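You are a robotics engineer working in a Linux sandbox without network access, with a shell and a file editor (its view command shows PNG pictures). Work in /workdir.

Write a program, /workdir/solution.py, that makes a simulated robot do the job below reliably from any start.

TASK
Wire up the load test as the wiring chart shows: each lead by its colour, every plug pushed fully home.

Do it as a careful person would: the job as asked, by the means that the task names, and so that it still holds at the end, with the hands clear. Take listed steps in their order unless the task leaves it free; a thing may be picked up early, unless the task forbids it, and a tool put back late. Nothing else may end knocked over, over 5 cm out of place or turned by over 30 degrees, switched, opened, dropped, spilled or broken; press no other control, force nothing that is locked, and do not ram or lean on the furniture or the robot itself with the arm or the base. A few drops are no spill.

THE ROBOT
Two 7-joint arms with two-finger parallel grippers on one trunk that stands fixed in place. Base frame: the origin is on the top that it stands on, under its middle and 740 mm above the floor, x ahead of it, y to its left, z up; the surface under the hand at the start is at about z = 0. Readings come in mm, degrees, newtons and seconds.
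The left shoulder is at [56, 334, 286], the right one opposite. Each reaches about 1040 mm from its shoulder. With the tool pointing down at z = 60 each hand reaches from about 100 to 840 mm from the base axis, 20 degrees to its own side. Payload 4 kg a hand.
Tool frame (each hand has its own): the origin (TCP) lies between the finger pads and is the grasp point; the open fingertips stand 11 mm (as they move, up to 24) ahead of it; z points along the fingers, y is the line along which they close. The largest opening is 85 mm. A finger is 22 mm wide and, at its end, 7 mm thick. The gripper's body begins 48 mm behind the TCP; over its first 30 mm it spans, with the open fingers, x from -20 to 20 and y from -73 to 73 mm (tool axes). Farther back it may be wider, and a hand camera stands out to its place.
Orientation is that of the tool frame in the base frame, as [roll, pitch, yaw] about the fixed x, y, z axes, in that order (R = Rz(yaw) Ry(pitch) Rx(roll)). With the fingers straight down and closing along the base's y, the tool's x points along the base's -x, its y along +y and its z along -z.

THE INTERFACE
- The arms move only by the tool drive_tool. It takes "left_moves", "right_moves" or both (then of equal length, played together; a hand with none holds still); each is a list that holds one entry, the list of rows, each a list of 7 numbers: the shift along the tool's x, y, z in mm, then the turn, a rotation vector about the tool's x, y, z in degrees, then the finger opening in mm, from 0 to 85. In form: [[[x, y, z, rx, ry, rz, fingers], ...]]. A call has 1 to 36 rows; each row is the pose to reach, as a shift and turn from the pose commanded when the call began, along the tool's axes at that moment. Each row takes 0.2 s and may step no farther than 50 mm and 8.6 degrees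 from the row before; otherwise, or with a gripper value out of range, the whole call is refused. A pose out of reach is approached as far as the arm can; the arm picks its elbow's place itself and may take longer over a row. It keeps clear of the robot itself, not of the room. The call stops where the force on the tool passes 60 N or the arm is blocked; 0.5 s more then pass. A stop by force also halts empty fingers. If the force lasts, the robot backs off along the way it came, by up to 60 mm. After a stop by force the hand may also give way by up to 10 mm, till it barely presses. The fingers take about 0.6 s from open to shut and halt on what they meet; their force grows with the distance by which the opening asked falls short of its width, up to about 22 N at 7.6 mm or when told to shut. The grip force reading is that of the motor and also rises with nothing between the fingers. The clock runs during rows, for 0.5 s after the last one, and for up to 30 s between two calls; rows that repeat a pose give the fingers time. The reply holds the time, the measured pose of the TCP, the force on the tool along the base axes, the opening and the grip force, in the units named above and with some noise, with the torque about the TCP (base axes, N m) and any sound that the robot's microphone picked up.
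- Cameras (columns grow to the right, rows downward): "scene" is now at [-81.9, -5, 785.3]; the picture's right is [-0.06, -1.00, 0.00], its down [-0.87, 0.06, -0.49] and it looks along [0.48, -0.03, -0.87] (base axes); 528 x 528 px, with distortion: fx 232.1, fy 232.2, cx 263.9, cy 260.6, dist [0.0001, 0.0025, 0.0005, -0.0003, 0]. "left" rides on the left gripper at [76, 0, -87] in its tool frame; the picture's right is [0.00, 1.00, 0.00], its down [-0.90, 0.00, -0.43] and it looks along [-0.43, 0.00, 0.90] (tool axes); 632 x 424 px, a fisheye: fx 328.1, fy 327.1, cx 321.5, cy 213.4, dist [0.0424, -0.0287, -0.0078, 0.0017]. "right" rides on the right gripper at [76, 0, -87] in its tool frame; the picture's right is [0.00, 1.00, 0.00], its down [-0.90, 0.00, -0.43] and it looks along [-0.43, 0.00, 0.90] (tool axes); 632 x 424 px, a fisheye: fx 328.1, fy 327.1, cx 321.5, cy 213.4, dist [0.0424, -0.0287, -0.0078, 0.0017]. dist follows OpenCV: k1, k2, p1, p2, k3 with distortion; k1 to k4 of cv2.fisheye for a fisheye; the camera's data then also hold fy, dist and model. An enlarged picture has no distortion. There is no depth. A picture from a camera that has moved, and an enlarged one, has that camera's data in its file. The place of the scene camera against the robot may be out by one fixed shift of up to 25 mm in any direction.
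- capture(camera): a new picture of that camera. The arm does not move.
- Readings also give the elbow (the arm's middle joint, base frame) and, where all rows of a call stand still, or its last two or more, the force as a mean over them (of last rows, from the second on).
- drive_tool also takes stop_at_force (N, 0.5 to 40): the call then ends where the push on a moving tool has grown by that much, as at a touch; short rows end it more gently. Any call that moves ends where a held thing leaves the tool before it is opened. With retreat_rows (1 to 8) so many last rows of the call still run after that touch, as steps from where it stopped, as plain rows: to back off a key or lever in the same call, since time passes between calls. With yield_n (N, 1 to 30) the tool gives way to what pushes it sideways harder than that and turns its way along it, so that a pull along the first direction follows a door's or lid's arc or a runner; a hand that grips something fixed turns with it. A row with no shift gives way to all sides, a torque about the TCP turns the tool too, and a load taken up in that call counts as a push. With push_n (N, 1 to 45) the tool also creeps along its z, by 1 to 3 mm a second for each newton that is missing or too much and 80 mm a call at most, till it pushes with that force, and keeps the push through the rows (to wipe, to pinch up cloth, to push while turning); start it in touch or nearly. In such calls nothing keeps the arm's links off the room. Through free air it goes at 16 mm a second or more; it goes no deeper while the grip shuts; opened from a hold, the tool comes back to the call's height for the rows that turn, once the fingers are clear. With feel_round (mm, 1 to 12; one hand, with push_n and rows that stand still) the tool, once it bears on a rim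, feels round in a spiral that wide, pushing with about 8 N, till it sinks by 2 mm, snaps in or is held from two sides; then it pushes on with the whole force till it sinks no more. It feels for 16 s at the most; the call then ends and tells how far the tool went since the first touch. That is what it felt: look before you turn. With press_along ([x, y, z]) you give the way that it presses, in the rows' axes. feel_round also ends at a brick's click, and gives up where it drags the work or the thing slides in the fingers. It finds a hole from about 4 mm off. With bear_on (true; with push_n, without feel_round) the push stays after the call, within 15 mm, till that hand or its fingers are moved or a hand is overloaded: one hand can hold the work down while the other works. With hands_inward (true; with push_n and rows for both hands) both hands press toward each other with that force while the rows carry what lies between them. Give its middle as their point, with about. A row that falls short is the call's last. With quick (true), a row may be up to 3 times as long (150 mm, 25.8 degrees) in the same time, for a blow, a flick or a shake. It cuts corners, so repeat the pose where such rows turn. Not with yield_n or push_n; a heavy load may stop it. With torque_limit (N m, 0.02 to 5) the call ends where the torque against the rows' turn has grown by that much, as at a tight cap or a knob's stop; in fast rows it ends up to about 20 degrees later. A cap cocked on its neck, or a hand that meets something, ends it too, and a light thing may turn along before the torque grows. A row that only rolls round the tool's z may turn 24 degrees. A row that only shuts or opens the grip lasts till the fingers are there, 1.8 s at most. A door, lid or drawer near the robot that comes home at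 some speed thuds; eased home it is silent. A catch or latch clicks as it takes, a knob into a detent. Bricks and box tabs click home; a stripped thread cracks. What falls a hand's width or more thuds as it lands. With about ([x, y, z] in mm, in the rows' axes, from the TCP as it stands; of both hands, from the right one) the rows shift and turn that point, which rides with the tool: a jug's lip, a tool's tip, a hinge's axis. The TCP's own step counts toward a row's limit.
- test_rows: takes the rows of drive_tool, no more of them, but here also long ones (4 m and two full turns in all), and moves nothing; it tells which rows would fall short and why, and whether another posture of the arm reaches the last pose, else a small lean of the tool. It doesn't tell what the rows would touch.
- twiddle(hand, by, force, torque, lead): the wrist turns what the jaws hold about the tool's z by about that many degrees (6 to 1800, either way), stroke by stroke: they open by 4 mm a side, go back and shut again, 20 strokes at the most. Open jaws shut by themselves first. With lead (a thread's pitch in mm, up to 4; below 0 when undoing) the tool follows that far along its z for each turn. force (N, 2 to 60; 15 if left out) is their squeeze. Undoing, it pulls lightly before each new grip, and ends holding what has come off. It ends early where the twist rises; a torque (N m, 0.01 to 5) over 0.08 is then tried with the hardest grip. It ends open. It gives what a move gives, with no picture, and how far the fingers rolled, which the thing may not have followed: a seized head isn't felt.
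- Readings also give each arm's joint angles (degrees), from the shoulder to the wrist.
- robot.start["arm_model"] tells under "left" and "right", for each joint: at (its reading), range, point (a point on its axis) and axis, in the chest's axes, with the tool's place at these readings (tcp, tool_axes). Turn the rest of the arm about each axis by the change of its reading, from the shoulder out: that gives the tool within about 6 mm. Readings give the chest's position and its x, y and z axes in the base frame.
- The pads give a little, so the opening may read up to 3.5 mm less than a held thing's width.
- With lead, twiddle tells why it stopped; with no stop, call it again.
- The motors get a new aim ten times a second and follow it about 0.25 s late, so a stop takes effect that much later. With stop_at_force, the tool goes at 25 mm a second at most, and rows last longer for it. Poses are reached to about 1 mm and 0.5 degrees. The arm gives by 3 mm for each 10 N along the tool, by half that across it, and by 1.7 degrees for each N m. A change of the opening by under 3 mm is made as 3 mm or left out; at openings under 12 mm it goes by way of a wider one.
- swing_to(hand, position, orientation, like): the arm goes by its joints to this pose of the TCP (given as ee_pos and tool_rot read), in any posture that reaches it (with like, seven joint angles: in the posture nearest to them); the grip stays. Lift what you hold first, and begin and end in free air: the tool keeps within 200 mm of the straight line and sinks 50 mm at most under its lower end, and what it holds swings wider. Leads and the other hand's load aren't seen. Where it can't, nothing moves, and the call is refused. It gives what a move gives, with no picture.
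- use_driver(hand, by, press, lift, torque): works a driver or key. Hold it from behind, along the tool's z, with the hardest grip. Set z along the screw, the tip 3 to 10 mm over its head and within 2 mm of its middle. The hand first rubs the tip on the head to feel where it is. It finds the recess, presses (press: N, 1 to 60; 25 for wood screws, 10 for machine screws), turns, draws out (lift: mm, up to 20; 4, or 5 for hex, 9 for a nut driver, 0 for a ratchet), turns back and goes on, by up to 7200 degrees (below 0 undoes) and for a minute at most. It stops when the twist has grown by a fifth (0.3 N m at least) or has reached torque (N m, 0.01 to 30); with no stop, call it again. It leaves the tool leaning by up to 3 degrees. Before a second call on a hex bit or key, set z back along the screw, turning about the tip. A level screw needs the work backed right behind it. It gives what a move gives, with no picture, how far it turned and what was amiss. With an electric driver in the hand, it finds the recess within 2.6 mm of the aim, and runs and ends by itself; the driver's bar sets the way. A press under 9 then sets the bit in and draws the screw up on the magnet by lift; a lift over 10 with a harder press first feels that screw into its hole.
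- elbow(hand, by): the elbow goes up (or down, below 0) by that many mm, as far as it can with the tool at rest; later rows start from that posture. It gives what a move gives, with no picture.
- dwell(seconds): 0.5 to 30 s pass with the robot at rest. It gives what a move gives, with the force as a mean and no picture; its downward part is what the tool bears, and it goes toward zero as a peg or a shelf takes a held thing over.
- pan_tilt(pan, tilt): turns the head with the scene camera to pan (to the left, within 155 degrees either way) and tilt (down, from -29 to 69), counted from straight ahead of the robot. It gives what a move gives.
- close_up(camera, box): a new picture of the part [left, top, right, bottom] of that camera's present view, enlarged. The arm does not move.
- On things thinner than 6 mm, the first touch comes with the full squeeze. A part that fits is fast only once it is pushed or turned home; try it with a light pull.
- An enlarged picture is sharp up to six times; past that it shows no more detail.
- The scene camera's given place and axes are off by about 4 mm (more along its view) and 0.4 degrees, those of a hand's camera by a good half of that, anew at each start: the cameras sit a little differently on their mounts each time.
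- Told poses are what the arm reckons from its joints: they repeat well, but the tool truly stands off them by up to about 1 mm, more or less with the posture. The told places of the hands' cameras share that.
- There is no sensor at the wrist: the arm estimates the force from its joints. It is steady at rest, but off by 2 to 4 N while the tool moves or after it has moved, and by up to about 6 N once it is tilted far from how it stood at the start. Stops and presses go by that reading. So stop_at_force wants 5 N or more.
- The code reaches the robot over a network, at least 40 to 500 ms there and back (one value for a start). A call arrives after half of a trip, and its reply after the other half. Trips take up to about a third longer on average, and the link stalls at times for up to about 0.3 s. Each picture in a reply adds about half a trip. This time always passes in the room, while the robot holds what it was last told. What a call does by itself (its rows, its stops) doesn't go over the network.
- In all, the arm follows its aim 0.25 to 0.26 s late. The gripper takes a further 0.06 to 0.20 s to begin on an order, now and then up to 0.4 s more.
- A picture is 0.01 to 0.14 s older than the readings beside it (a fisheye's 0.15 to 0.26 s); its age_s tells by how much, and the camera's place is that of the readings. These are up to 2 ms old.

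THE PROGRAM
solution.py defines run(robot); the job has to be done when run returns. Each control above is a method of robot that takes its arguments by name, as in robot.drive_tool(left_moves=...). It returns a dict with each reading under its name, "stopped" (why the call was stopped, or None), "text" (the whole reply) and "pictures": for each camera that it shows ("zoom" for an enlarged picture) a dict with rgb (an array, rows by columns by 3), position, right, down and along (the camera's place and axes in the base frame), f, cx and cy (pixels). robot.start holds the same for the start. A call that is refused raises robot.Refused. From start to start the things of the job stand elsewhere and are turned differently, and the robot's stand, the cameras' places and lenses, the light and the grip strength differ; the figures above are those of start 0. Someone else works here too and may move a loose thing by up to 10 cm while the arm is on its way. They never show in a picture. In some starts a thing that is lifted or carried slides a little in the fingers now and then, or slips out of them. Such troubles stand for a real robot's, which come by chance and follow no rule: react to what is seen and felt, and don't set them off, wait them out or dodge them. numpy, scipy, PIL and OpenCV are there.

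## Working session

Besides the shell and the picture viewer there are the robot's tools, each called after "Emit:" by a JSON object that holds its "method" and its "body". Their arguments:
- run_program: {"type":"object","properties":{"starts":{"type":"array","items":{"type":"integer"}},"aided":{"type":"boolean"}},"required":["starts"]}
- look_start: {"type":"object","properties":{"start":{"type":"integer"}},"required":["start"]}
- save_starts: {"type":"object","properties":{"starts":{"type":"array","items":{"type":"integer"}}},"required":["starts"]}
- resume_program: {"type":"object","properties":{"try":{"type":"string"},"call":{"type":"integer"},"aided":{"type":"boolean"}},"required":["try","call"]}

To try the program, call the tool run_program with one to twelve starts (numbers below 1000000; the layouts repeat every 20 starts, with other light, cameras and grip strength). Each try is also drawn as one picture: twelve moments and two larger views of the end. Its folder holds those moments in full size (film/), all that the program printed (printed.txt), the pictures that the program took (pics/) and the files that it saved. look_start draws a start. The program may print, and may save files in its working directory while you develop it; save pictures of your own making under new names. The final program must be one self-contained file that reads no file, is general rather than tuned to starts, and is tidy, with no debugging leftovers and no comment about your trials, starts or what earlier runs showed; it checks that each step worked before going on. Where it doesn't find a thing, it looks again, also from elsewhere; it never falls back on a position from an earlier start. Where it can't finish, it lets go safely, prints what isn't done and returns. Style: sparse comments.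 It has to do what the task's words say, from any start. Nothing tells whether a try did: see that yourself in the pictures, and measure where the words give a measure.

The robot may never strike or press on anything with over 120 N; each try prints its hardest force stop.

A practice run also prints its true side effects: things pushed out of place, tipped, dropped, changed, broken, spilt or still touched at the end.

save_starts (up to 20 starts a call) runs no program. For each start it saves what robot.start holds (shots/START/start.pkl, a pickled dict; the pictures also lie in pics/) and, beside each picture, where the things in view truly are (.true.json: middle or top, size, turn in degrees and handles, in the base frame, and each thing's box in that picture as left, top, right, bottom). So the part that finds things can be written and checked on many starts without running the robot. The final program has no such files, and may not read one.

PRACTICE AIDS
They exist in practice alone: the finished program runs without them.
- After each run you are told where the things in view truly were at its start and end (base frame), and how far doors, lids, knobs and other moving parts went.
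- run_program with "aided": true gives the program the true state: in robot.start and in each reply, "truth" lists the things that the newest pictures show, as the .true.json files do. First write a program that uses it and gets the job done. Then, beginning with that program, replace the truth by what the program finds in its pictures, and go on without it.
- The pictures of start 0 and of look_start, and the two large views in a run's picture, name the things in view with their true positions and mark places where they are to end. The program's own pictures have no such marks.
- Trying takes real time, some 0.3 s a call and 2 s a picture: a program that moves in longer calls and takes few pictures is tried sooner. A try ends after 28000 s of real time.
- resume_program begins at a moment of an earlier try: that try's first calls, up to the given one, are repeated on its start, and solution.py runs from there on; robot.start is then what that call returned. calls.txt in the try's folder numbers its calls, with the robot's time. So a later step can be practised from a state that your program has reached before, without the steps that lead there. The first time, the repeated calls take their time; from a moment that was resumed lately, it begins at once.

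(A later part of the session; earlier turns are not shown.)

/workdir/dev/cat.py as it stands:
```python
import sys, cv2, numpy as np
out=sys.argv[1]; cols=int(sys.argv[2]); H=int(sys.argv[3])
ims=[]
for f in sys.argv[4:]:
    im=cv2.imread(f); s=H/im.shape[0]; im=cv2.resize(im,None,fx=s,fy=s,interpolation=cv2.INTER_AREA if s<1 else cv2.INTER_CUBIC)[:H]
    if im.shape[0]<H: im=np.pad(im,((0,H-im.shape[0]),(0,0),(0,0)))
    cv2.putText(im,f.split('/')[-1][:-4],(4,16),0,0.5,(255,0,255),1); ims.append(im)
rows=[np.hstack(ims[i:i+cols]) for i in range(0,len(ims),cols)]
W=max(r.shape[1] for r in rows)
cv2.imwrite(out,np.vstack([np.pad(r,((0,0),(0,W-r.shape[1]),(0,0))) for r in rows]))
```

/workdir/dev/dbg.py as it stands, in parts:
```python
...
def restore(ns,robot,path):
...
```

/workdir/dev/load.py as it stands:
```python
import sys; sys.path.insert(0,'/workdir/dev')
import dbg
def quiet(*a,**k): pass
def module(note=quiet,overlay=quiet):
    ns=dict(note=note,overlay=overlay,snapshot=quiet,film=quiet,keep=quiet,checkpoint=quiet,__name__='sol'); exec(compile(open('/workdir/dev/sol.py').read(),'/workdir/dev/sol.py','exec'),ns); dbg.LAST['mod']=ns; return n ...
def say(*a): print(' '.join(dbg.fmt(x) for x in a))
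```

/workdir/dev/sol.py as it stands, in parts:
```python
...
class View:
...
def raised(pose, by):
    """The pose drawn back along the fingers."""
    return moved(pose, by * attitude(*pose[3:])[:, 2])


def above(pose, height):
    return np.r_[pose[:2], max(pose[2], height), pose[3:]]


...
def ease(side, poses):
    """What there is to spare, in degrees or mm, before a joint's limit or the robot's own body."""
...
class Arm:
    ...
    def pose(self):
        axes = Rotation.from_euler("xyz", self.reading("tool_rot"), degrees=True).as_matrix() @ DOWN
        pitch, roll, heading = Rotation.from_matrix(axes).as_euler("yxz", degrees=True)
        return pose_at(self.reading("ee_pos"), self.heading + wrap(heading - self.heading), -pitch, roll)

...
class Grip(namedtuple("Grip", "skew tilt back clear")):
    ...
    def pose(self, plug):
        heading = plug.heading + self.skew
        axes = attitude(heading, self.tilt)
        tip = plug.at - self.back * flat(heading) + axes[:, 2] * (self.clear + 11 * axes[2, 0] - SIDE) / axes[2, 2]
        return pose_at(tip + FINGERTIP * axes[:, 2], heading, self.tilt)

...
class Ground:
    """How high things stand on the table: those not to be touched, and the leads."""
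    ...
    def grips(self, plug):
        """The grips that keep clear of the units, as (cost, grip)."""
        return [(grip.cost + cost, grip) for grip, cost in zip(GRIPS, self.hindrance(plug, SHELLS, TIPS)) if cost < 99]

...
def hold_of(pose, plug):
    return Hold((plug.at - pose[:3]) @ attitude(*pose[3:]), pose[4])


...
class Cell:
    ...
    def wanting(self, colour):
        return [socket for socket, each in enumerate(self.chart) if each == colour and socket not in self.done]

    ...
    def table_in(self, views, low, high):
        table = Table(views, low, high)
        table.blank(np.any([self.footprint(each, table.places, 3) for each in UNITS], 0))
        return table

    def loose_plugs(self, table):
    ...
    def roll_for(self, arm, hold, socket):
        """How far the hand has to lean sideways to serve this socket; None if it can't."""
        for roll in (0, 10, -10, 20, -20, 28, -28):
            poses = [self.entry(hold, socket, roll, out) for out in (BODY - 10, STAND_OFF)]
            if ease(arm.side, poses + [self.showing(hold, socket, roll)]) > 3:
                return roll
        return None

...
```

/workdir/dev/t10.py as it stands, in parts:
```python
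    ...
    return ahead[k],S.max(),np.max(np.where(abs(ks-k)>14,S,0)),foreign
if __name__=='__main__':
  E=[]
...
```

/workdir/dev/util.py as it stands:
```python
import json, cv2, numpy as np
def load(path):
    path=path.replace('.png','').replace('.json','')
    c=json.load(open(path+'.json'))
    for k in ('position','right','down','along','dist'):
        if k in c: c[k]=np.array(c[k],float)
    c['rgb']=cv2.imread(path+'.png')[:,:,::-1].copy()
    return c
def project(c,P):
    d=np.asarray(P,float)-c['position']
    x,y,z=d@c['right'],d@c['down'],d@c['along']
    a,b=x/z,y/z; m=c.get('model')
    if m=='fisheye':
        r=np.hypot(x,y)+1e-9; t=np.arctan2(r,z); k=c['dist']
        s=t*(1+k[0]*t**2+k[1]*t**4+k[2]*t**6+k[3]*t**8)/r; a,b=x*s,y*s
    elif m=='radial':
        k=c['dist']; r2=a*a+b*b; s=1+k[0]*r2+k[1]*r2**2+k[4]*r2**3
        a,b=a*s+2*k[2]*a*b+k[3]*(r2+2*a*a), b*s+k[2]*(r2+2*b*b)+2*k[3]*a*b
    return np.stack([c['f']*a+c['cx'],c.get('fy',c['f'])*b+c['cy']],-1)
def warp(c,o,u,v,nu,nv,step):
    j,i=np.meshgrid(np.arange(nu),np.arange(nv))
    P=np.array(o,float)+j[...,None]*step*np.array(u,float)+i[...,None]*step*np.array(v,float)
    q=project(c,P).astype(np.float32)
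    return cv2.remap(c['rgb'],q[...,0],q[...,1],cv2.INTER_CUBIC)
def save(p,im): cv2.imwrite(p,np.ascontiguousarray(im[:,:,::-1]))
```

```bash
cd /workdir; python3 dev/brief.py runs/024_* | sed -E 's/ (sup|boa|amm|loa)\([^)]*\)//g' | grep -v "t[0-9] 24+$" | cut -c1-190 | head -150
```

```text
== 024_start161

026 SWEEP left red [340 -96 26 0 30 0] 255
154 r bla(169,78,-54) [-10 17 6 0.5]>3 g13.3 FAILED
259 r yel(159,-90,-48) [-20 11 2.5 0.5]>6 t10 18:7 24:2 28+
real 1179.2
== 024_start162

026 SEAT supply [346 346] 0
037 SWEEP left green [336 -200 26 0 30 0] 251
139 SWEEP right green [324 128 26 0 30 0] 239
150 SWEEP right green [322 92 26 0 30 0] 237
231 l gre(187,41,48) [0 17 2.5 0.5]>7 slide0/-24 g12.5 ly5 t1 24:-0 28+
280 HAUL right red [167 142 24 -40 0 0] [227 180 38 0 0 0] g2.1
real 1343.3
== 024_start163
049 r red(170,88,-60) [0 17 2.5 0.5]>2 g13.2 FAILED
062 r red(171,84,-54) [-20 11 2.5 4.2]>2 ly3 t3 24:-0 28+
real 1097.2
== 024_start164
051 r red(160,95,-54) [0 17 2.5 0.5]>2 slide0/-24 ly4 h(-1,-2,-9)/0.99 t2 24:-1 28+
098 l blu(169,-124,-30) [10 11 2.5 0.5]>9 slide0/-24 h(-1,-1,-8)/0.98 t13 f2 24+
144 r bla(163,85,-48) [20 17 2.5 0.5]>3 ly10 h(-1,-2,-11)/0.98 t11 18:2 24:-4 28+
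real 1027.8
== 024_start165

026 SWEEP left green [321 -114 26 0 30 0] 236
067 l gre(171,-64,24) [20 17 2.5 0.5]>7 ly7 h(-2,-1,-14)/0.99 t8 24:6 28:1 h(-5,-2,-15)/1.1 FAILED
143 r red(185,86,-60) [0 11 2.5 4.2]>2 slide0/-24 h(1,1,10)/0.75 t2 24:4 28+
215 l blu(168,-220,-90) [20 17 2.5 0.5]>5H 11+
real 1213.7
== 024_start166

030 SWEEP right green [338 121 26 0 30 0] 253
041 l blu(327,-355,-78) [40 24 2.5 0.5]>9H ly8 ly10 ly6 FAILED
067 l blu(347,-372,-48) [30 24 2.5 0.5]>9H ly10 g12.5 ly16/0.00/0.27 ly4 FAILED
093 r bla(274,-268,-90) [-10 11 2.5 0.5]>1H ly0/0.12/0.35 FAILED
106 l blu(257,9,102) [0 11 2.5 4.2]>9H t16 f10 24:6 28+
154 l gre(259,161,84) [0 11 2.5 4.2]>8H t18 f9 24+
178 l gre(166,-77,42) [0 11 2.5 0.5]>7 slide0/-24 t18 f8 24+
271 r red(169,81,-60) [0 17 2.5 0.5]>2 ly9 ly4 h(-2,-2,-17)/1.1 ring [0.00 -1.5 5.2] 1.2 t7 24:4 28:4 h(-2,-2,-10)/0.94 FAILED
305 r red(238,122,-6) [0 11 2.5 0.5]>2 ring [0.00 -1.5 4.8] 1.2 t7 24:2 28+
329 r yel(120,-163,-102) [0 17 2.5 0.5]>6H ly4 ring [0.00 -2.0 3.2] 1.3 t5 24:4 28:-1 FAILED inspect
359 AGAIN 6 32+
real 1479.2
== 024_start167

026 SWEEP right green [322 46 26 0 30 0] 237
037 SWEEP left green [322 -209 26 0 30 0] 237
071 l gre(170,-90,42) [0 17 2.5 0.5]>7 slide0/-24 ly13 ly4 h(-2,-1,-15)/0.84 t9 24:8 28:3 t1 29+
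132 l yel(165,58,30) [30 17 2.5 0.5]>4 ly3 t2 24:2 28+
225 r red(152,138,30) [0 11 2.5 4.2]>0 ly3 h(-2,-1,-13)/1.0 FAILED
real 1296.2
== 024_start169

026 SEAT load [298 300] 2
037 SWEEP right green [279 101 26 0 30 0] 194
072 r red(167,87,-24) [0 11 2.5 0.5]>2 slide0/-24 t3 24:0 28+
096 r yel(186,257,72) [-10 11 2.5 0.5]>6H slide0/-24 ly4 t16 f6 24+
167 HAUL right black [89 83 24 -100 0 0] [178 180 38 0 0 0] g1.0
real 1194.0
== 024_start173

026 SEAT supply [352 352] 0
037 SEAT load [346 347] 1
162 l blu(186,-122,-48) [0 11 2.5 0.5]>9 t3 24:-3 28+
real 1139.9
== 024_start177
051 r red(144,-18,-54) [-40 24 2.5 4.2]>2 c4.3 g0.00 FAILED
064 r red(140,-31,-78) [-40 17 2.5 0.5]>2 c4.4 ly10 g2.4 FAILED
220 l gre(174,-90,24) [0 11 2.5 4.2]>7 ly6 h(-2,-0,-20)/1.1 FAILED
238 l gre(200,-162,-6) [0 11 2.5 0.5]>7 t4 24:-0 28+
262 HAUL left blue [197 61 24 90 0 0] [88 -110 38 0 0 0] g2.8
273 l blu(140,-89,-24) [30 11 2.5 0.5]>5H h(1,0,8)/0.83 t5 24:4 28+
real 1277.6
== 024_start178
095 l blu(168,-121,-42) [0 11 2.5 4.2]>9 t6 24:1 28+
165 r yel(129,231,90) [-20 11 2.5 0.5]>4H t15 f7 24:2 28+
215 HAUL right black [160 254 24 270 0 0] [188 120 38 180 0 0]
223 HAUL right black [158 234 24 270 0 0] [188 120 38 180 0 0] g2.7
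234 r bla(250,146,-6) [10 11 2.5 0.5]>1H ly6 t5 24:7 28+
real 1177.4
== 024_start179

026 SWEEP right green [330 45 26 0 30 0] 245
082 l blu(245,-282,-78) [20 11 2.5 0.5]>5H t16 f6 24:1 28+
109 l blu(152,-161,-30) [20 17 2.5 0.5]>9 ly6 h(-2,-2,-14)/1.1 t12 18:12 f2 24:-3 28+
249 r bla(191,-47,-42) [0 11 2.5 0.5]>3 ly4 h(-1,-1,-13)/0.99 FAILED
real 1130.6
```

View /workdir/runs/024_start169/film.png

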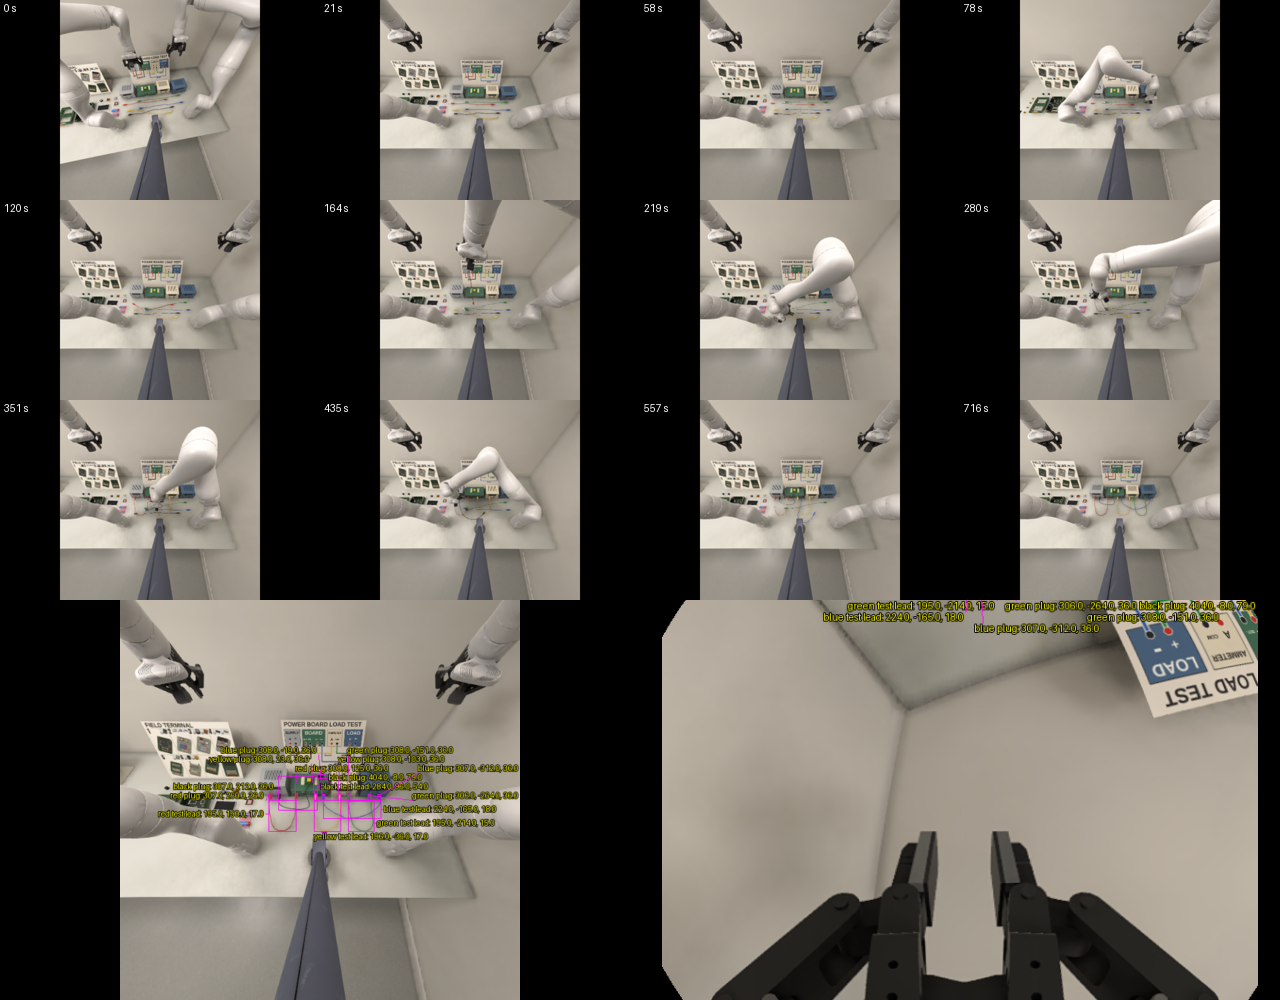

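```bash
cd /workdir; ls runs/024_start169 | head -80 | tr '\n' ' '; grep -nE "PLAN|HAUL|hold|FAILED|plugs|steps|search" runs/024_start169/log.txt | cut -c1-260 | sed -n 1,70p
```

```text
c023.pkl c034.pkl c045.pkl c069.pkl c093.pkl c118.pkl c141.pkl c164.pkl c175.pkl c199.pkl c221.pkl c245.pkl c267.pkl calls.txt film film.png k055.pkl k060.pkl k079.pkl k082.pkl k103.pkl k108.pkl k129.pkl k132.pkl k151.pkl k155.pkl k186.pkl k190.pkl k209.pkl k212.pkl k232.pkl k236.pkl k255.pkl k258.pkl log.txt moves.txt o051.jpg o055.jpg o060.jpg o075.jpg o079.jpg o082.jpg o099.jpg o103.jpg o108.jpg o124.jpg o129.jpg o132.jpg o147.jpg o151.jpg o155.jpg o181.jpg o186.jpg o190.jpg o205.jpg o209.jpg o212.jpg o227.jpg o232.jpg o236.jpg o251.jpg o255.jpg o258.jpg pics printed.txt sol_used.py solution.py t037.jpg t048.jpg t072.jpg t096.jpg t121.jpg t144.jpg t167.jpg t178.jpg t202.jpg t224.jpg t248.jpg t270.jpg 8:037 plugs ((red [245.0 -135.0] 270.0 0.93) (red [257.2 290.0] 84.0 0.93) (yel [106.0 -154.0] 282.0 0.99) (yel [185.0 253.0] 90.0 0.96) (gre [274.0 144.0] 90.0 0.95) (gre [269.0 -282.0] 270.0 0.94) (blu [185.0 -293.0] 270.0 0.98) (blu [192.0 132.0] 84.0 0.97)
14:037 steps ((sweep -2) (connect 2.5) (connect 3.0) (connect 4.0))
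17:048 plugs ((red [250.2 275.6] 54.0 0.98) (red [245.0 -132.0] 282.0 0.95) (yel [106.0 -154.0] 282.0 0.99) (yel [185.0 254.0] 90.0 0.97) (gre [203.0 143.0] 78.0 0.99) (gre [269.0 -274.0] 276.0 0.95) (blu [185.0 -293.0] 270.0 0.98) (blu [183.6 135.0] 96.0 0.98
23:048 steps ((connect 0.78) (connect 1.1) (connect 2.5) (connect 2.5))
24:048 PLAN right (red [250.2 275.6 6.0] 54.0 0.98) (0 11 2.5 0.50) 0 0 [69.9 91.4 0.00] slide 0 0.00
30:060 hold [-0.12 -0.46 0.46] 0.80
37:072 plugs ((red [166.8 87.2] 336.0 0.97) (yel [106.0 -154.0] 282.0 0.99) (yel [185.0 252.0] 90.0 0.92) (gre [202.2 144.0] 84.0 0.97) (gre [269.0 -274.0] 276.0 0.95) (blu [185.0 -293.0] 270.0 0.98) (blu [185.0 133.0] 90.0 0.95) (bla [144.0 241.0] 90.0 0.98) 
43:072 steps ((connect -7.5) (connect 4.9) (connect 4.9) (connect 6.8))
44:072 PLAN right (red [166.8 87.2 6.0] -24.0 0.97) (0 11 2.5 0.50) 2 0 None slide 0/-24 0.50
50:082 hold [0.56 0.68 4.5] 0.83
57:096 plugs ((yel [106.0 -154.0] 276.0 0.98) (yel [186.0 257.0] 72.0 0.91) (gre [269.0 -273.0] 276.0 0.95) (gre [202.6 143.0] 84.0 0.79) (blu [185.0 -293.0] 270.0 0.98) (blu [184.0 134.0] 90.0 0.93) (bla [144.0 243.0] 90.0 0.98) (bla [151.0 -184.0] 270.0 0.97
62:096 steps ((connect 2.5) (connect 3.4) (connect 4.0) (connect 4.4))
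63:096 PLAN right (yellow [186.0 257.0 6.0] 72.0 0.91) (-10 11 2.5 0.50) 6 -10 [67.8 154.4 0.00] slide 0/-24 0.98
69:108 hold [1.5 1.8 0.55] 0.78
77:121 plugs ((yel [170.7 93.0] 30.0 0.90) (gre [269.0 -273.0] 276.0 0.94) (gre [202.8 146.0] 84.0 0.86) (blu [185.0 -293.0] 270.0 0.98) (blu [185.0 136.0] 90.0 0.67) (bla [151.0 -186.0] 270.0 0.97) (bla [144.0 242.0] 90.0 0.86))
82:121 steps ((connect -7.0) (connect -5.6) (connect 6.7) (connect 7.3))
83:121 PLAN right (yellow [170.7 93.0 6.0] 30.0 0.90) (-20 11 2.5 0.50) 4 0 None slide 0/-8 0.99
89:132 hold [-0.43 -0.45 -4.7] 0.90
97:144 plugs ((gre [269.0 -273.0] 276.0 0.94) (gre [202.6 144.0] 84.0 0.86) (blu [185.0 -292.0] 270.0 0.98) (blu [185.0 134.0] 90.0 0.82) (bla [151.0 -185.0] 270.0 0.97) (bla [144.0 242.0] 90.0 0.86))
101:144 steps ((connect 2.8) (connect 4.7) (connect 6.7) (connect 7.4))
102:144 PLAN right (black [151.0 -185.0 6.0] -90.0 0.97) (0 17 2.5 0.50) 1 0 [67.9 -87.6 0.00] slide 0 0.24
108:155 hold [0.47 0.32 1.1] 0.85
117:167 plugs ((gre [269.0 -273.0] 276.0 0.94) (gre [202.8 145.0] 84.0 0.86) (blu [185.0 -292.0] 270.0 0.98) (blu [185.0 133.0] 90.0 0.83) (bla [152.6 -42.2] 324.0 0.98))
121:167 steps ((haul 0.85) (connect 2.7) (connect 3.4) (connect 5.0))
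122:167 HAUL right black [89.0 83.0 24.0 -100.0 0.00 0.00] [178.6 180.0 38.0 0.00 0.00 0.00]
128:178 plugs ((gre [269.0 -273.0] 276.0 0.94) (gre [202.8 145.0] 84.0 0.86) (blu [185.0 -292.0] 270.0 0.98) (blu [185.0 133.0] 90.0 0.82) (bla [20.9 -34.3] 354.0 0.48))
132:178 steps ((connect 2.7) (connect 3.4) (connect 5.0) (connect 6.1))
133:178 PLAN left (blue [185.0 -292.0 6.0] -90.0 0.98) (20 24 2.5 0.50) 5 0 [67.4 -215.4 0.00] slide 0 1.0
139:190 hold [0.31 -0.31 0.52] 0.87
148:202 plugs ((gre [269.0 -274.0] 276.0 0.95) (gre [203.0 146.0] 84.0 0.86) (blu [145.0 -145.0] 324.0 0.99) (bla [20.9 -33.3] 354.0 0.52))
152:202 steps ((connect -8.0) (connect 4.9) (connect 6.0) (connect 9.7))
153:202 PLAN left (blue [145.0 -145.0 6.0] -36.0 0.99) (0 11 2.5 0.50) 9 0 None slide 0 0.00
159:212 hold [0.31 -0.43 1.3] 0.87
168:224 plugs ((gre [269.0 -274.0] 276.0 0.94) (gre [202.8 145.0] 84.0 0.86) (bla [20.9 -33.3] 354.0 0.53))
171:224 steps ((connect 3.0) (connect 4.1) (connect 11.4) (connect 12.6))
172:224 PLAN left (green [269.0 -274.0 6.0] -84.0 0.94) (40 24 2.5 0.50) 8 -10 [69.7 -97.4 0.00] slide 0 3.1
178:236 hold [0.39 -0.07 0.25] 0.84
187:248 plugs ((gre [141.8 -125.2] 24.0 0.99) (bla [20.9 -33.3] 354.0 0.53))
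190:248 steps ((connect -8.0))
191:248 PLAN left (green [141.8 -125.2 6.0] 24.0 0.99) (0 11 2.5 0.50) 7 0 None slide 0 0.00
197:258 hold [0.44 -0.22 0.77] 0.78
206:270 plugs ((bla [20.9 -33.3] 354.0 0.53))
208:270 steps ()
```

```bash
cd /workdir; sed -n 97,135p runs/024_start169/log.txt | cut -c1-330; python3 dev/cat.py /tmp/a.jpg 3 600 runs/024_start169/t144.jpg runs/024_start169/t167.jpg runs/024_start169/t178.jpg; ls runs/024_start169/pics | sed -n 1,200p | tr '\n' ' '
```

```text
144 plugs ((gre [269.0 -273.0] 276.0 0.94) (gre [202.6 144.0] 84.0 0.86) (blu [185.0 -292.0] 270.0 0.98) (blu [185.0 134.0] 90.0 0.82) (bla [151.0 -185.0] 270.0 0.97) (bla [144.0 242.0] 90.0 0.86))
144 regret green 6.3 (2.7 2.8 19.4 19.4 16.9)
144 regret blue 4.0 (1.0 1.7 13.7 14.0)
144 regret black 0.00 (2.2 0.24 12.4)
144 steps ((connect 2.8) (connect 4.7) (connect 6.7) (connect 7.4))
144 PLAN right (black [151.0 -185.0 6.0] -90.0 0.97) (0 17 2.5 0.50) 1 0 [67.9 -87.6 0.00] slide 0 0.24
147 closely [-0.11 1.8 0.00] 1.3 0.98
147    err [-1.0 0.78 0.00] pitch 0 0
150 gripped [-0.49 0.50 0.43 0.14 0.10 -0.10] 11.9
151 lying 0.75 0.00 1.0
151    err [-0.50 0.02 0.00] pitch 0 0
155 hold [0.47 0.32 1.1] 0.85
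155    err [0.31 0.32 0.14] pitch 13 12
157 ring 1 [0.00 -0.25 0.00] 0.76
160 pushed 11 False 5.4
161 pushed 24 True 0.29
167 unit supply 0.99 0.00 (1 0)
167 unit board 1.00 0.00 (1 0)
167 unit ammeter 1.00 0.00 (1 0)
167 unit load 0.98 -3.0 (19 2)
167 plugs ((gre [269.0 -273.0] 276.0 0.94) (gre [202.8 145.0] 84.0 0.86) (blu [185.0 -292.0] 270.0 0.98) (blu [185.0 133.0] 90.0 0.83) (bla [152.6 -42.2] 324.0 0.98))
167 regret green 2.3 (2.5 2.8 13.6 13.6 11.2)
167 regret blue 0.00 (1.0 1.7 10.8 12.3)
167 regret black -8 ()
167 steps ((haul 0.85) (connect 2.7) (connect 3.4) (connect 5.0))
167 HAUL right black [89.0 83.0 24.0 -100.0 0.00 0.00] [178.6 180.0 38.0 0.00 0.00 0.00]
171 pinched 24.2 1.0
178 unit supply 0.99 0.00 (1 0)
178 unit board 0.94 0.00 (1 0)
178 unit ammeter 1.00 0.00 (1 0)
178 unit load 0.98 -3.0 (19 2)
178 plugs ((gre [269.0 -273.0] 276.0 0.94) (gre [202.8 145.0] 84.0 0.86) (blu [185.0 -292.0] 270.0 0.98) (blu [185.0 133.0] 90.0 0.82) (bla [20.9 -34.3] 354.0 0.48))
178 regret green 2.3 (2.7 2.8 19.1 19.1 17.2)
178 regret blue 0.00 (1.0 1.7 11.6 12.3)
178 regret black -8 ()
178 steps ((connect 2.7) (connect 3.4) (connect 5.0) (connect 6.1))
178 PLAN left (blue [185.0 -292.0 6.0] -90.0 0.98) (20 24 2.5 0.50) 5 0 [67.4 -215.4 0.00] slide 0 1.0
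181 closely [0.85 2.6 0.00] -1.1 0.96
181    err [-0.21 1.6 0.00] pitch 0 0
000_left.json 000_left.png 000_right.json 000_right.png 000_scene.json 000_scene.png 005_zoom.json 005_zoom.png 011_zoom.json 011_zoom.png 015_scene.json 015_scene.png 018_zoom.json 018_zoom.png 019_zoom.json 019_zoom.png 022_zoom.json 022_zoom.png 026_zoom.json 026_zoom.png 029_zoom.json 029_zoom.png 030_zoom.json 030_zoom.png 032_zoom.json 032_zoom.png 033_zoom.json 033_zoom.png 046_zoom.json 046_zoom.png 047_zoom.json 047_zoom.png 048_zoom.json 048_zoom.png 060_zoom.json 060_zoom.png 061_zoom.json 061_zoom.png 062_zoom.json 062_zoom.png 066_zoom.json 066_zoom.png 071_zoom.json 071_zoom.png 078_zoom.json 078_zoom.png 081_zoom.json 081_zoom.png 090_zoom.json 090_zoom.png 091_zoom.json 091_zoom.png 092_zoom.json 092_zoom.png 096_zoom.json 096_zoom.png 100_zoom.json 100_zoom.png 104_zoom.json 104_zoom.png 106_zoom.json 106_zoom.png 118_zoom.json 118_zoom.png 119_zoom.json 119_zoom.png 120_zoom.json 120_zoom.png 124_zoom.json 124_zoom.png 128_zoom.json 128_zoom.png 135_zoom.json 135_zoom.png 137_zoom.json 137_zoom.png 147_zoom.json 147_zoom.png 148_zoom.json 148_zoom.png 149_zoom.json 149_zoom.png 153_zoom.json 153_zoom.png 158_zoom.json 158_zoom.png 161_zoom.json 161_zoom.png 164_zoom.json 164_zoom.png 172_zoom.json 172_zoom.png 173_zoom.json 173_zoom.png 174_zoom.json 174_zoom.png 178_zoom.json 178_zoom.png 182_zoom.json 182_zoom.png 187_zoom.json 187_zoom.png 189_zoom.json 189_zoom.png 198_zoom.json 198_zoom.png 199_zoom.json 199_zoom.png 200_zoom.json 200_zoom.png 211_zoom.json 211_zoom.png 212_zoom.json 212_zoom.png 213_zoom.json 213_zoom.png 216_zoom.json 216_zoom.png 221_zoom.json 221_zoom.png 226_zoom.json 226_zoom.png 228_zoom.json 228_zoom.png 237_zoom.json 237_zoom.png 238_zoom.json 238_zoom.png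 239_zoom.json 239_zoom.png 242_zoom.json 242_zoom.png 246_zoom.json 246_zoom.png 249_zoom.json 249_zoom.png 251_zoom.json 251_zoom.png 260_zoom.json 260_zoom.png 261_zoom.json 261_zoom.png 262_zoom.json 262_zoom.png 265_zoom.json 265_zoom.png 270_zoom.json 270_zoom.png 275_zoom.json 275_zoom.png 277_zoom.json 277_zoom.png 285_zoom.json 285_zoom.png 286_zoom.json 286_zoom.png 287_zoom.json 287_zoom.png 291_zoom.json 291_zoom.png 295_zoom.json 295_zoom.png 298_zoom.json 298_zoom.png 300_zoom.json 300_zoom.png 308_zoom.json 308_zoom.png 309_zoom.json 309_zoom.png 310_zoom.json 310_zoom.png 
```

View /tmp/a.jpg

```text
read_image /tmp/a.jpg failed: ret.returncode=1, ret.stderr=b'convert: the picture is 4638x600 pixels; each side may be at most 4096\n'
```

```bash
cd /workdir; python3 dev/cat.py /tmp/a.jpg 1 480 runs/024_start169/t144.jpg runs/024_start169/t167.jpg runs/024_start169/t178.jpg; grep -A0 -E "^(16[6-9]|17[0-8])" runs/024_start169/moves.txt | cut -c1-260
```

```text
168 458 swing r [89.2 83.3 189.6] F[1.5 -1.3 -0.20] g23.4 q[ 76  22 -12 102   5  55 -11] el[ 101 -177  675]  
169 460 drive r [88.7 82.5 49.3] F[2.7 -1.5 -1.1] g23.4 q[ 79  36  -9 111  10  32 -15] el[110 -84 624]  
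170 462 drive r [89.0 82.9 24.1] F[0.60 -0.50 1.0] g23.4 q[ 80  39  -8 112  11  28 -16] el[111 -66 608] {'stop_at_force': 8} 
171 463 drive r [89.0 82.8 24.2] F[0.30 0.20 0.50] g1.0 q[ 80  39  -8 112  11  28 -16] el[111 -65 608]  
172 480 drive r [179.1 179.4 37.6] F[2.7 -1.1 0.50] g1.0 q[ 57  52 -33  88  33  49  76] el[242 -54 548] {'stop_at_force': 12} 
173 482 drive r [179.1 179.4 37.7] F[2.4 -1.9 0.30] g24.5 q[ 57  52 -33  88  34  49  77] el[243 -56 547]  
174 484 drive r [268.9 139.6 230.3] F[1.1 0.20 -1.0] g24.5 q[ 43  37 -40  77  23  74  95] el[ 248 -163  624]  
175 488 swing r [419.7 -394.9 491.8] F[1.3 0.20 -1.9] g24.5 q[ 14 -12  10  90  17  75 150] el[ -26 -358  696]  
```

View /tmp/a.jpg

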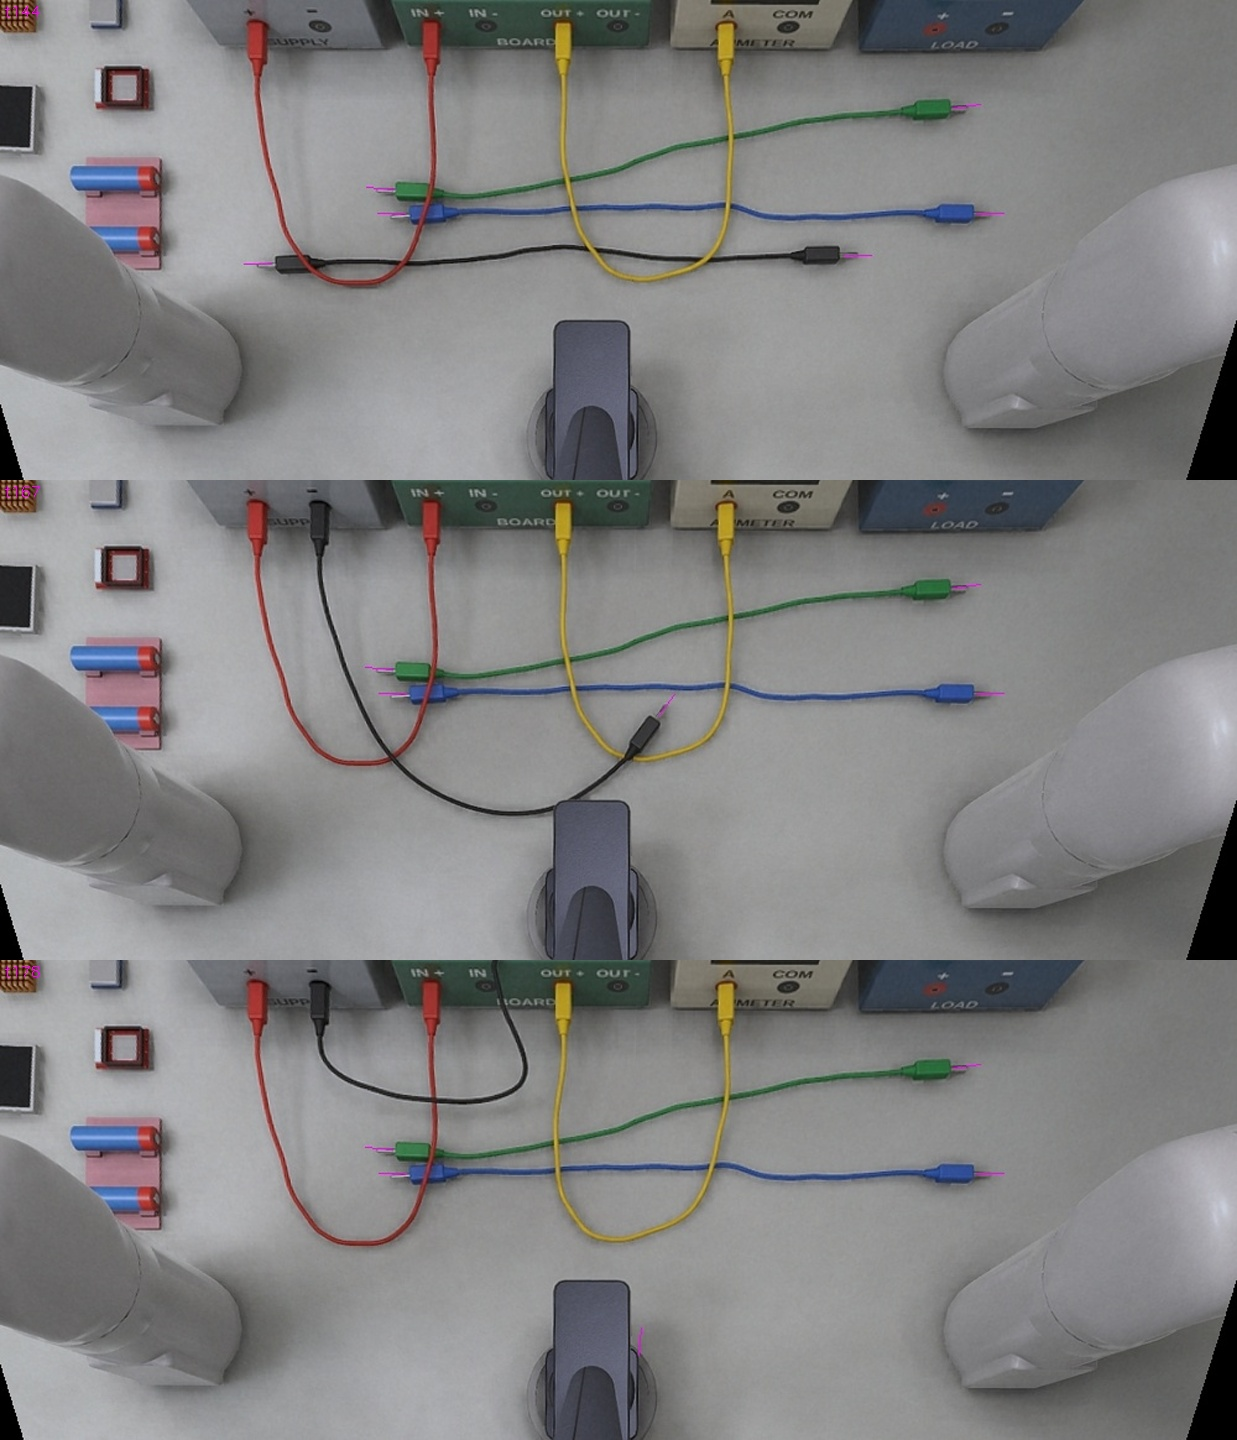

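```bash
cd /workdir; cat dev/t11.py; cat dev/dbg.py; cat dev/brief.py | head -60
```

```text
# offline next_step from checkpoints: run, call numbers
import sys,glob,json,time,pickle; sys.path.insert(0,'dev')
from util import load as L
from load import *
def nt(*a):
    if a[0] in('steps','check','search','regret'): say('   ',*a)
ns=module(nt); globals().update({k:v for k,v in ns.items() if not k.startswith('__')})
for arg in sys.argv[1:]:
    run,_,ns_=arg.partition(':'); run=glob.glob(f'runs/*{run}')[-1]
    z=sorted(glob.glob(run+'/pics/*zoom.png')); zz=[f for f in z if json.load(open(f[:-3]+'json'))['position'][2]>700]
    cps=sorted(glob.glob(run+'/c*.pkl')); new='tries' in pickle.load(open(cps[0],'rb'))['D']; per=3 if new else 2
    zz=zz[len(zz)-per*len(cps):]
    for i,cp in enumerate(cps):
        if ns_ and cp[-7:-4] not in ns_.split(','): continue
        c=dbg.restore(ns,None,cp); V=[View(L(f),c.shift) for f in zz[per*i:per*i+2]]
        c.overview=lambda:V; c.follow_units=lambda:None; c.inspect=lambda s:s in c.done; c.search=lambda p:(say('    search'),p)[1]
        print(cp[9:]); t=time.time(); d=c.next_step()
        if d and d.func.__name__=='connect': p=d.args[0]; say('    ',p.arm.name,p.plug.colour,p.plug.at[:2],p.plug.heading,p.grip,p.socket,'slide',p.slides,'t',time.time()-t)
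        elif d: say('    ',d.func.__name__,[a.name if isinstance(a,Arm) else a for a in d.args][:3],d.args[-1][-1] if d.func.__name__=='haul' else '',time.time()-t)
import time, json, pickle, cv2, numpy as np
LOG=[None]; CALLS=[0]; T0=time.time(); LAST={}
def fmt(v):
    if isinstance(v,np.ndarray) and v.ndim==0: v=float(v)
    if isinstance(v,np.ndarray): return '['+' '.join(fmt(x) for x in v)+']'
    if isinstance(v,(float,np.floating)): return '%.2f'%v if abs(v)<1 else '%.1f'%v
    if isinstance(v,(list,tuple)): return '('+' '.join(fmt(x) for x in v)+')'
    return str(v)
def note(*a):
    with open('log.txt','a') as f: f.write('%03d '%CALLS[0]+' '.join(fmt(x) for x in a)+'\n')
def overlay(view,at,axes):
    import sys
    sol=LAST['mod']; m=sol['outline'](view,at,axes); im=np.uint8(view.rgb).copy()
    cs,_=cv2.findContours(m,cv2.RETR_EXTERNAL,cv2.CHAIN_APPROX_NONE); cv2.drawContours(im,cs,-1,(255,0,255),1)
    cv2.circle(im,tuple(int(v) for v in view.project(at+30*axes[:,0])),3,(0,255,255),-1)
    cv2.imwrite('o%03d.jpg'%CALLS[0],im[:,:,::-1])
    T=LAST.get('truth')
    if T:
        P=[np.array(t['centre']) for t in T if 'plug' in t['name']]
        if P: c=at+3*axes[:,0]; t=min((t for t in T if 'plug' in t['name']),key=lambda t:np.linalg.norm(t['centre']-c)); note('   err',c-t['centre'],'pitch',round(float(abs(np.degrees(np.arcsin(axes[2,0]))))),abs(90-t['tilt']))
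def snapshot(table,plugs):
    im=np.uint8(np.clip(table.rgb*150,0,255)).copy()
    for p in plugs:
        a=(p.at[:2]-table.low)[::-1]; d=np.array([np.sin(np.radians(p.heading)),np.cos(np.radians(p.heading))])
        cv2.line(im,tuple(int(v) for v in a+18*d),tuple(int(v) for v in a+40*d),(255,0,255),1)
    cv2.imwrite('t%03d.jpg'%CALLS[0],im[::-1,::-1,::-1])
def keep(d):
    d['truth']=LAST.get('truth'); pickle.dump(d,open('k%03d.pkl'%CALLS[0],'wb'))
def checkpoint(c):
    D={k:v for k,v in c.__dict__.items() if k not in('robot','arms','eye','state','setbacks','ground')}
    D['setbacks']=[(tuple(p),tuple(g)) for p,g in c.setbacks]
    pickle.dump(dict(D=D,eye=(c.eye.picture,c.eye.position),state={k:v for k,v in c.state.items() if k not in('pictures','truth')},
        arms=[{k:v for k,v in a.__dict__.items() if k!='cell'} for a in c.arms]),open('c%03d.pkl'%CALLS[0],'wb'))
def restore(ns,robot,path):
    d=pickle.load(open(path,'rb')); c=object.__new__(ns['Cell']); c.__dict__.update(d['D']); c.robot=robot; c.state=d['state']
    c.setbacks=[(ns['Plug'](*p),ns['PINCH'] if tuple(g)==(0,0,0,0) else ns['Grip'](*g)) for p,g in c.setbacks]
    c.eye=ns['View'](d['eye'][0]); c.eye.position=d['eye'][1]; c.arms=[]
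    for a in d['arms']:
        arm=object.__new__(ns['Arm']); arm.__dict__.update(a); arm.cell=c; c.arms.append(arm)
    if 'tries' not in d['D']:
        c.tries=ns['Counter'](); c.surveyed=c.sockets.copy(); c.row=np.percentile(c.sockets[:,0],80); c.tops=None
    CALLS[0]=int(path[-7:-4]); return c
def film(cell):
    pass
class Proxy:
    def __init__(s,r): s._r=r; s.start=r.start; s.Refused=r.Refused
    def __getattr__(s,name):
        f=getattr(s._r,name)
        def call(**kw):
            CALLS[0]+=1
            r=f(**kw)
            h=kw.get('hand') or ('left' if 'left_moves' in kw else 'right' if 'right_moves' in kw else None)
            T=r.get('truth')
            if T is not None and name in('close_up','capture'): LAST['truth']=T['things'] if isinstance(T,dict) else T
            if h:
                extra=[l[:170] for l in r['text'].split('\n') if not l.startswith(('clock','left_','right_','chest','head','stops so far','left joints','right joints'))]
                o={k:v for k,v in kw.items() if k in('stop_at_force','push_n','feel_round')}
                with open('moves.txt','a') as g: g.write('%03d %.0f %s %s %s F%s g%.1f q%s el%s %s %s\n'%(CALLS[0],r['clock'],name[:5],h[0],fmt(np.array(r[h+'_ee_pos'])),fmt(np.array(r[h+'_wrist_force'])),r[h+'_finger_gap'],np.int32(r[h+'_joint angles']),np.int32(r[h+'_elbow']),o or '',extra or ''))
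            return r
        return call
def launch(robot,path='/workdir/dev/sol.py',entry=None):
    import traceback, shutil
    shutil.copy(path,'sol_used.py')
    ns=dict(note=note,overlay=overlay,snapshot=snapshot,film=film,keep=keep,checkpoint=checkpoint,__name__='sol'); exec(compile(open(path).read(),'sol.py','exec'),ns); LAST['mod']=ns
    try: (entry or (lambda ns,r: ns['run'](r)))(ns,Proxy(robot))
    except Exception: traceback.print_exc(limit=-3); note(traceback.format_exc())
    note('real',time.time()-T0)
def auto(robot,tweak=None):
    if robot.start['clock']<1: return launch(robot)
    import glob
    best=None
    for f in glob.glob('/workdir/runs/*/c[0-9]*.pkl'):
        s=pickle.load(open(f,'rb'))['state']; d=abs(s['clock']-robot.start['clock'])
        if best is None or d<best[0]: best=(d,f)
    note('resume',*best)
    def entry(ns,r):
        c=restore(ns,r,best[1]); c.state={**c.state,**{k:v for k,v in robot.start.items() if k!='pictures'}}
        if tweak: tweak(ns,c)
        print(c.wire())
    launch(robot,entry=entry)
def biased(robot,biases,limit=99):
    def entry(ns,r):
        f=ns['carried_hold']; n=[0]
        def g(view,pose,hold,colour):
            h=f(view,pose,hold,colour)
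            if h is None: return h
            b=biases[n[0]%len(biases)]; n[0]+=1; note('bias',b)
            level=ns['attitude'](0,-h.tilt); tilt=h.tilt+b[0]
            tip=h.at+level@(30,0,b[1])
            return ns['Hold'](tip-30*ns['attitude'](0,-tilt)[:,0],tilt)
        ns['carried_hold']=g
        ns['PATIENCE']=limit-10
        ns['run'](r)
    launch(robot,entry=entry)
import sys,re
for run in sys.argv[1:]:
    print('==',run.split('/')[-1]); line=''
    for l in open(run+'/log.txt'):
        if not re.match(r'\d\d\d+ ',l):
            if 'Error' in l: line+=' '+l.strip()
            continue
        n,k,*r=l.split(); r=' '.join(r) if r else ''
        nums=re.findall(r'-?\d+\.?\d*',r)
        if k=='PLAN':
            if line: print(line)
            m=re.match(r'(\w)\w+ \((\w{3})\w* \[(\S+) (\S+) \S+ (\S+) \S+ \(([^)]*)\) (\d) (\S+) (\S)',r)
            line='%s %s %s(%.0f,%.0f,%.0f) [%s]>%s%s'%(n,m[1],m[2],float(m[3]),float(m[4]),float(m[5]),' '.join('%g'%float(x) for x in m[6].split()),m[7],'' if m[9]=='N' else 'H')
            if r.split()[-2]!='0': line+=' slide'+r.split()[-2]
            if float(nums[-1])>3: line+=' c'+nums[-1]
        elif k in('SWEEP','HAUL','SEAT','AGAIN'): print(line); line='%s %s %s'%(n,k,re.sub(r'\.\d+','',r)[:62])
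        elif k=='gripped' and not 11.6<float(nums[-1])<12.4: line+=' g'+nums[-1]
        elif k=='pinched': line+=' g'+nums[-1]
        elif k=='lying' and (abs(float(nums[0]))>2.5 or float(nums[-1])<.4 or float(nums[1])>.05): line+=' ly%.0f'%float(nums[0])+('/%s/%s'%tuple(nums[1:]) if float(nums[-1])<.4 or float(nums[1])>.05 else '')
        elif k=='hold' and (max(abs(float(x)) for x in nums[:2])>2.5 or abs(float(nums[2]))>7 or float(nums[-1])<.5): line+=' h(%.0f,%.0f,%.0f)/%s'%(*map(float,nums[:3]),nums[-1])
        elif k=="bias": line+=" B"+r
        elif k=="felt": line+=' f%.0f'%float(nums[0])
        elif k=='pushed': line+=' t%.0f'%float(nums[1]) if nums[0]=='11' and 'True' not in r else ' %s+'%nums[0] if 'True' in r else ' %s:%.0f'%(nums[0],float(nums[1]))
        elif k=='ring' and (float(nums[-1])<.5 or abs(float(nums[3]))>2.5): line+=' ring'+r[1:]
        elif k=='check' and float(nums[1])<.45: line+=' ck%s=%s'%(nums[0],nums[1])
        elif k=='unit' and (max(abs(float(x)) for x in nums[1:])>3 or float(nums[0])<.8): line+=' '+r[:3]+'(%s)'%' '.join('%g'%float(x) for x in nums)
        elif k in('blocked','hooked'): line+=' %s%.0f'%(k,float(nums[0 if k=='blocked' else 2]))
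        elif k in('FAILED','hidden','not','swing','Traceback','search','inspect'): line+=' '+k
        elif k=='real': line+='\nreal '+r
    print(line)
    for l in open(run+'/moves.txt'):
        if 'leant' in l: print(l[:200])
```

```bash
cd /workdir; cat > dev/t26.py <<'E'
# why no plan: run:cp colour
import sys,glob,json,time,pickle; sys.path.insert(0,'dev')
from util import load as L
from load import *
ns=module(lambda *a:None); globals().update({k:v for k,v in ns.items() if not k.startswith('__')})
def scene(arg):
    run,_,n=arg.partition(':'); run=glob.glob(f'runs/*{run}')[-1]
    z=sorted(glob.glob(run+'/pics/*zoom.png')); zz=[f for f in z if json.load(open(f[:-3]+'json'))['position'][2]>700]
    cps=sorted(glob.glob(run+'/c*.pkl')); zz=zz[len(zz)-3*len(cps):]
    i=[cp[-7:-4] for cp in cps].index(n)
    c=dbg.restore(ns,None,cps[i]); V=[View(L(f),c.shift) for f in zz[3*i:3*i+2]]
    table=c.table_in(V,(-30,-520),(int(c.row)+40,480)); plugs=c.loose_plugs(table); c.ground=Ground(table,c,plugs)
    return c,table,plugs,c.ground
if __name__=='__main__':
    c,table,plugs,g=scene(sys.argv[1])
    for p in plugs:
        if p.colour!=sys.argv[2]: continue
        say(p)
        for cost,grip in sorted(g.grips(p)):
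            if grip.back>3 or grip.clear>3: continue
            grasp=grip.pose(p); out=[]
            for arm in c.arms:
                out.append((arm.name,ease(arm.side,[grasp]),ease(arm.side,[above(raised(grasp,70),190)]),[c.roll_for(arm,hold_of(grasp,p),s) for s in c.wanting(p.colour)]))
            say(cost,grip,out)
E
python3 dev/t26.py 024_start169:164 black
```

```text
(black [152.6 -42.2 6.0] 324.0 0.98)
```

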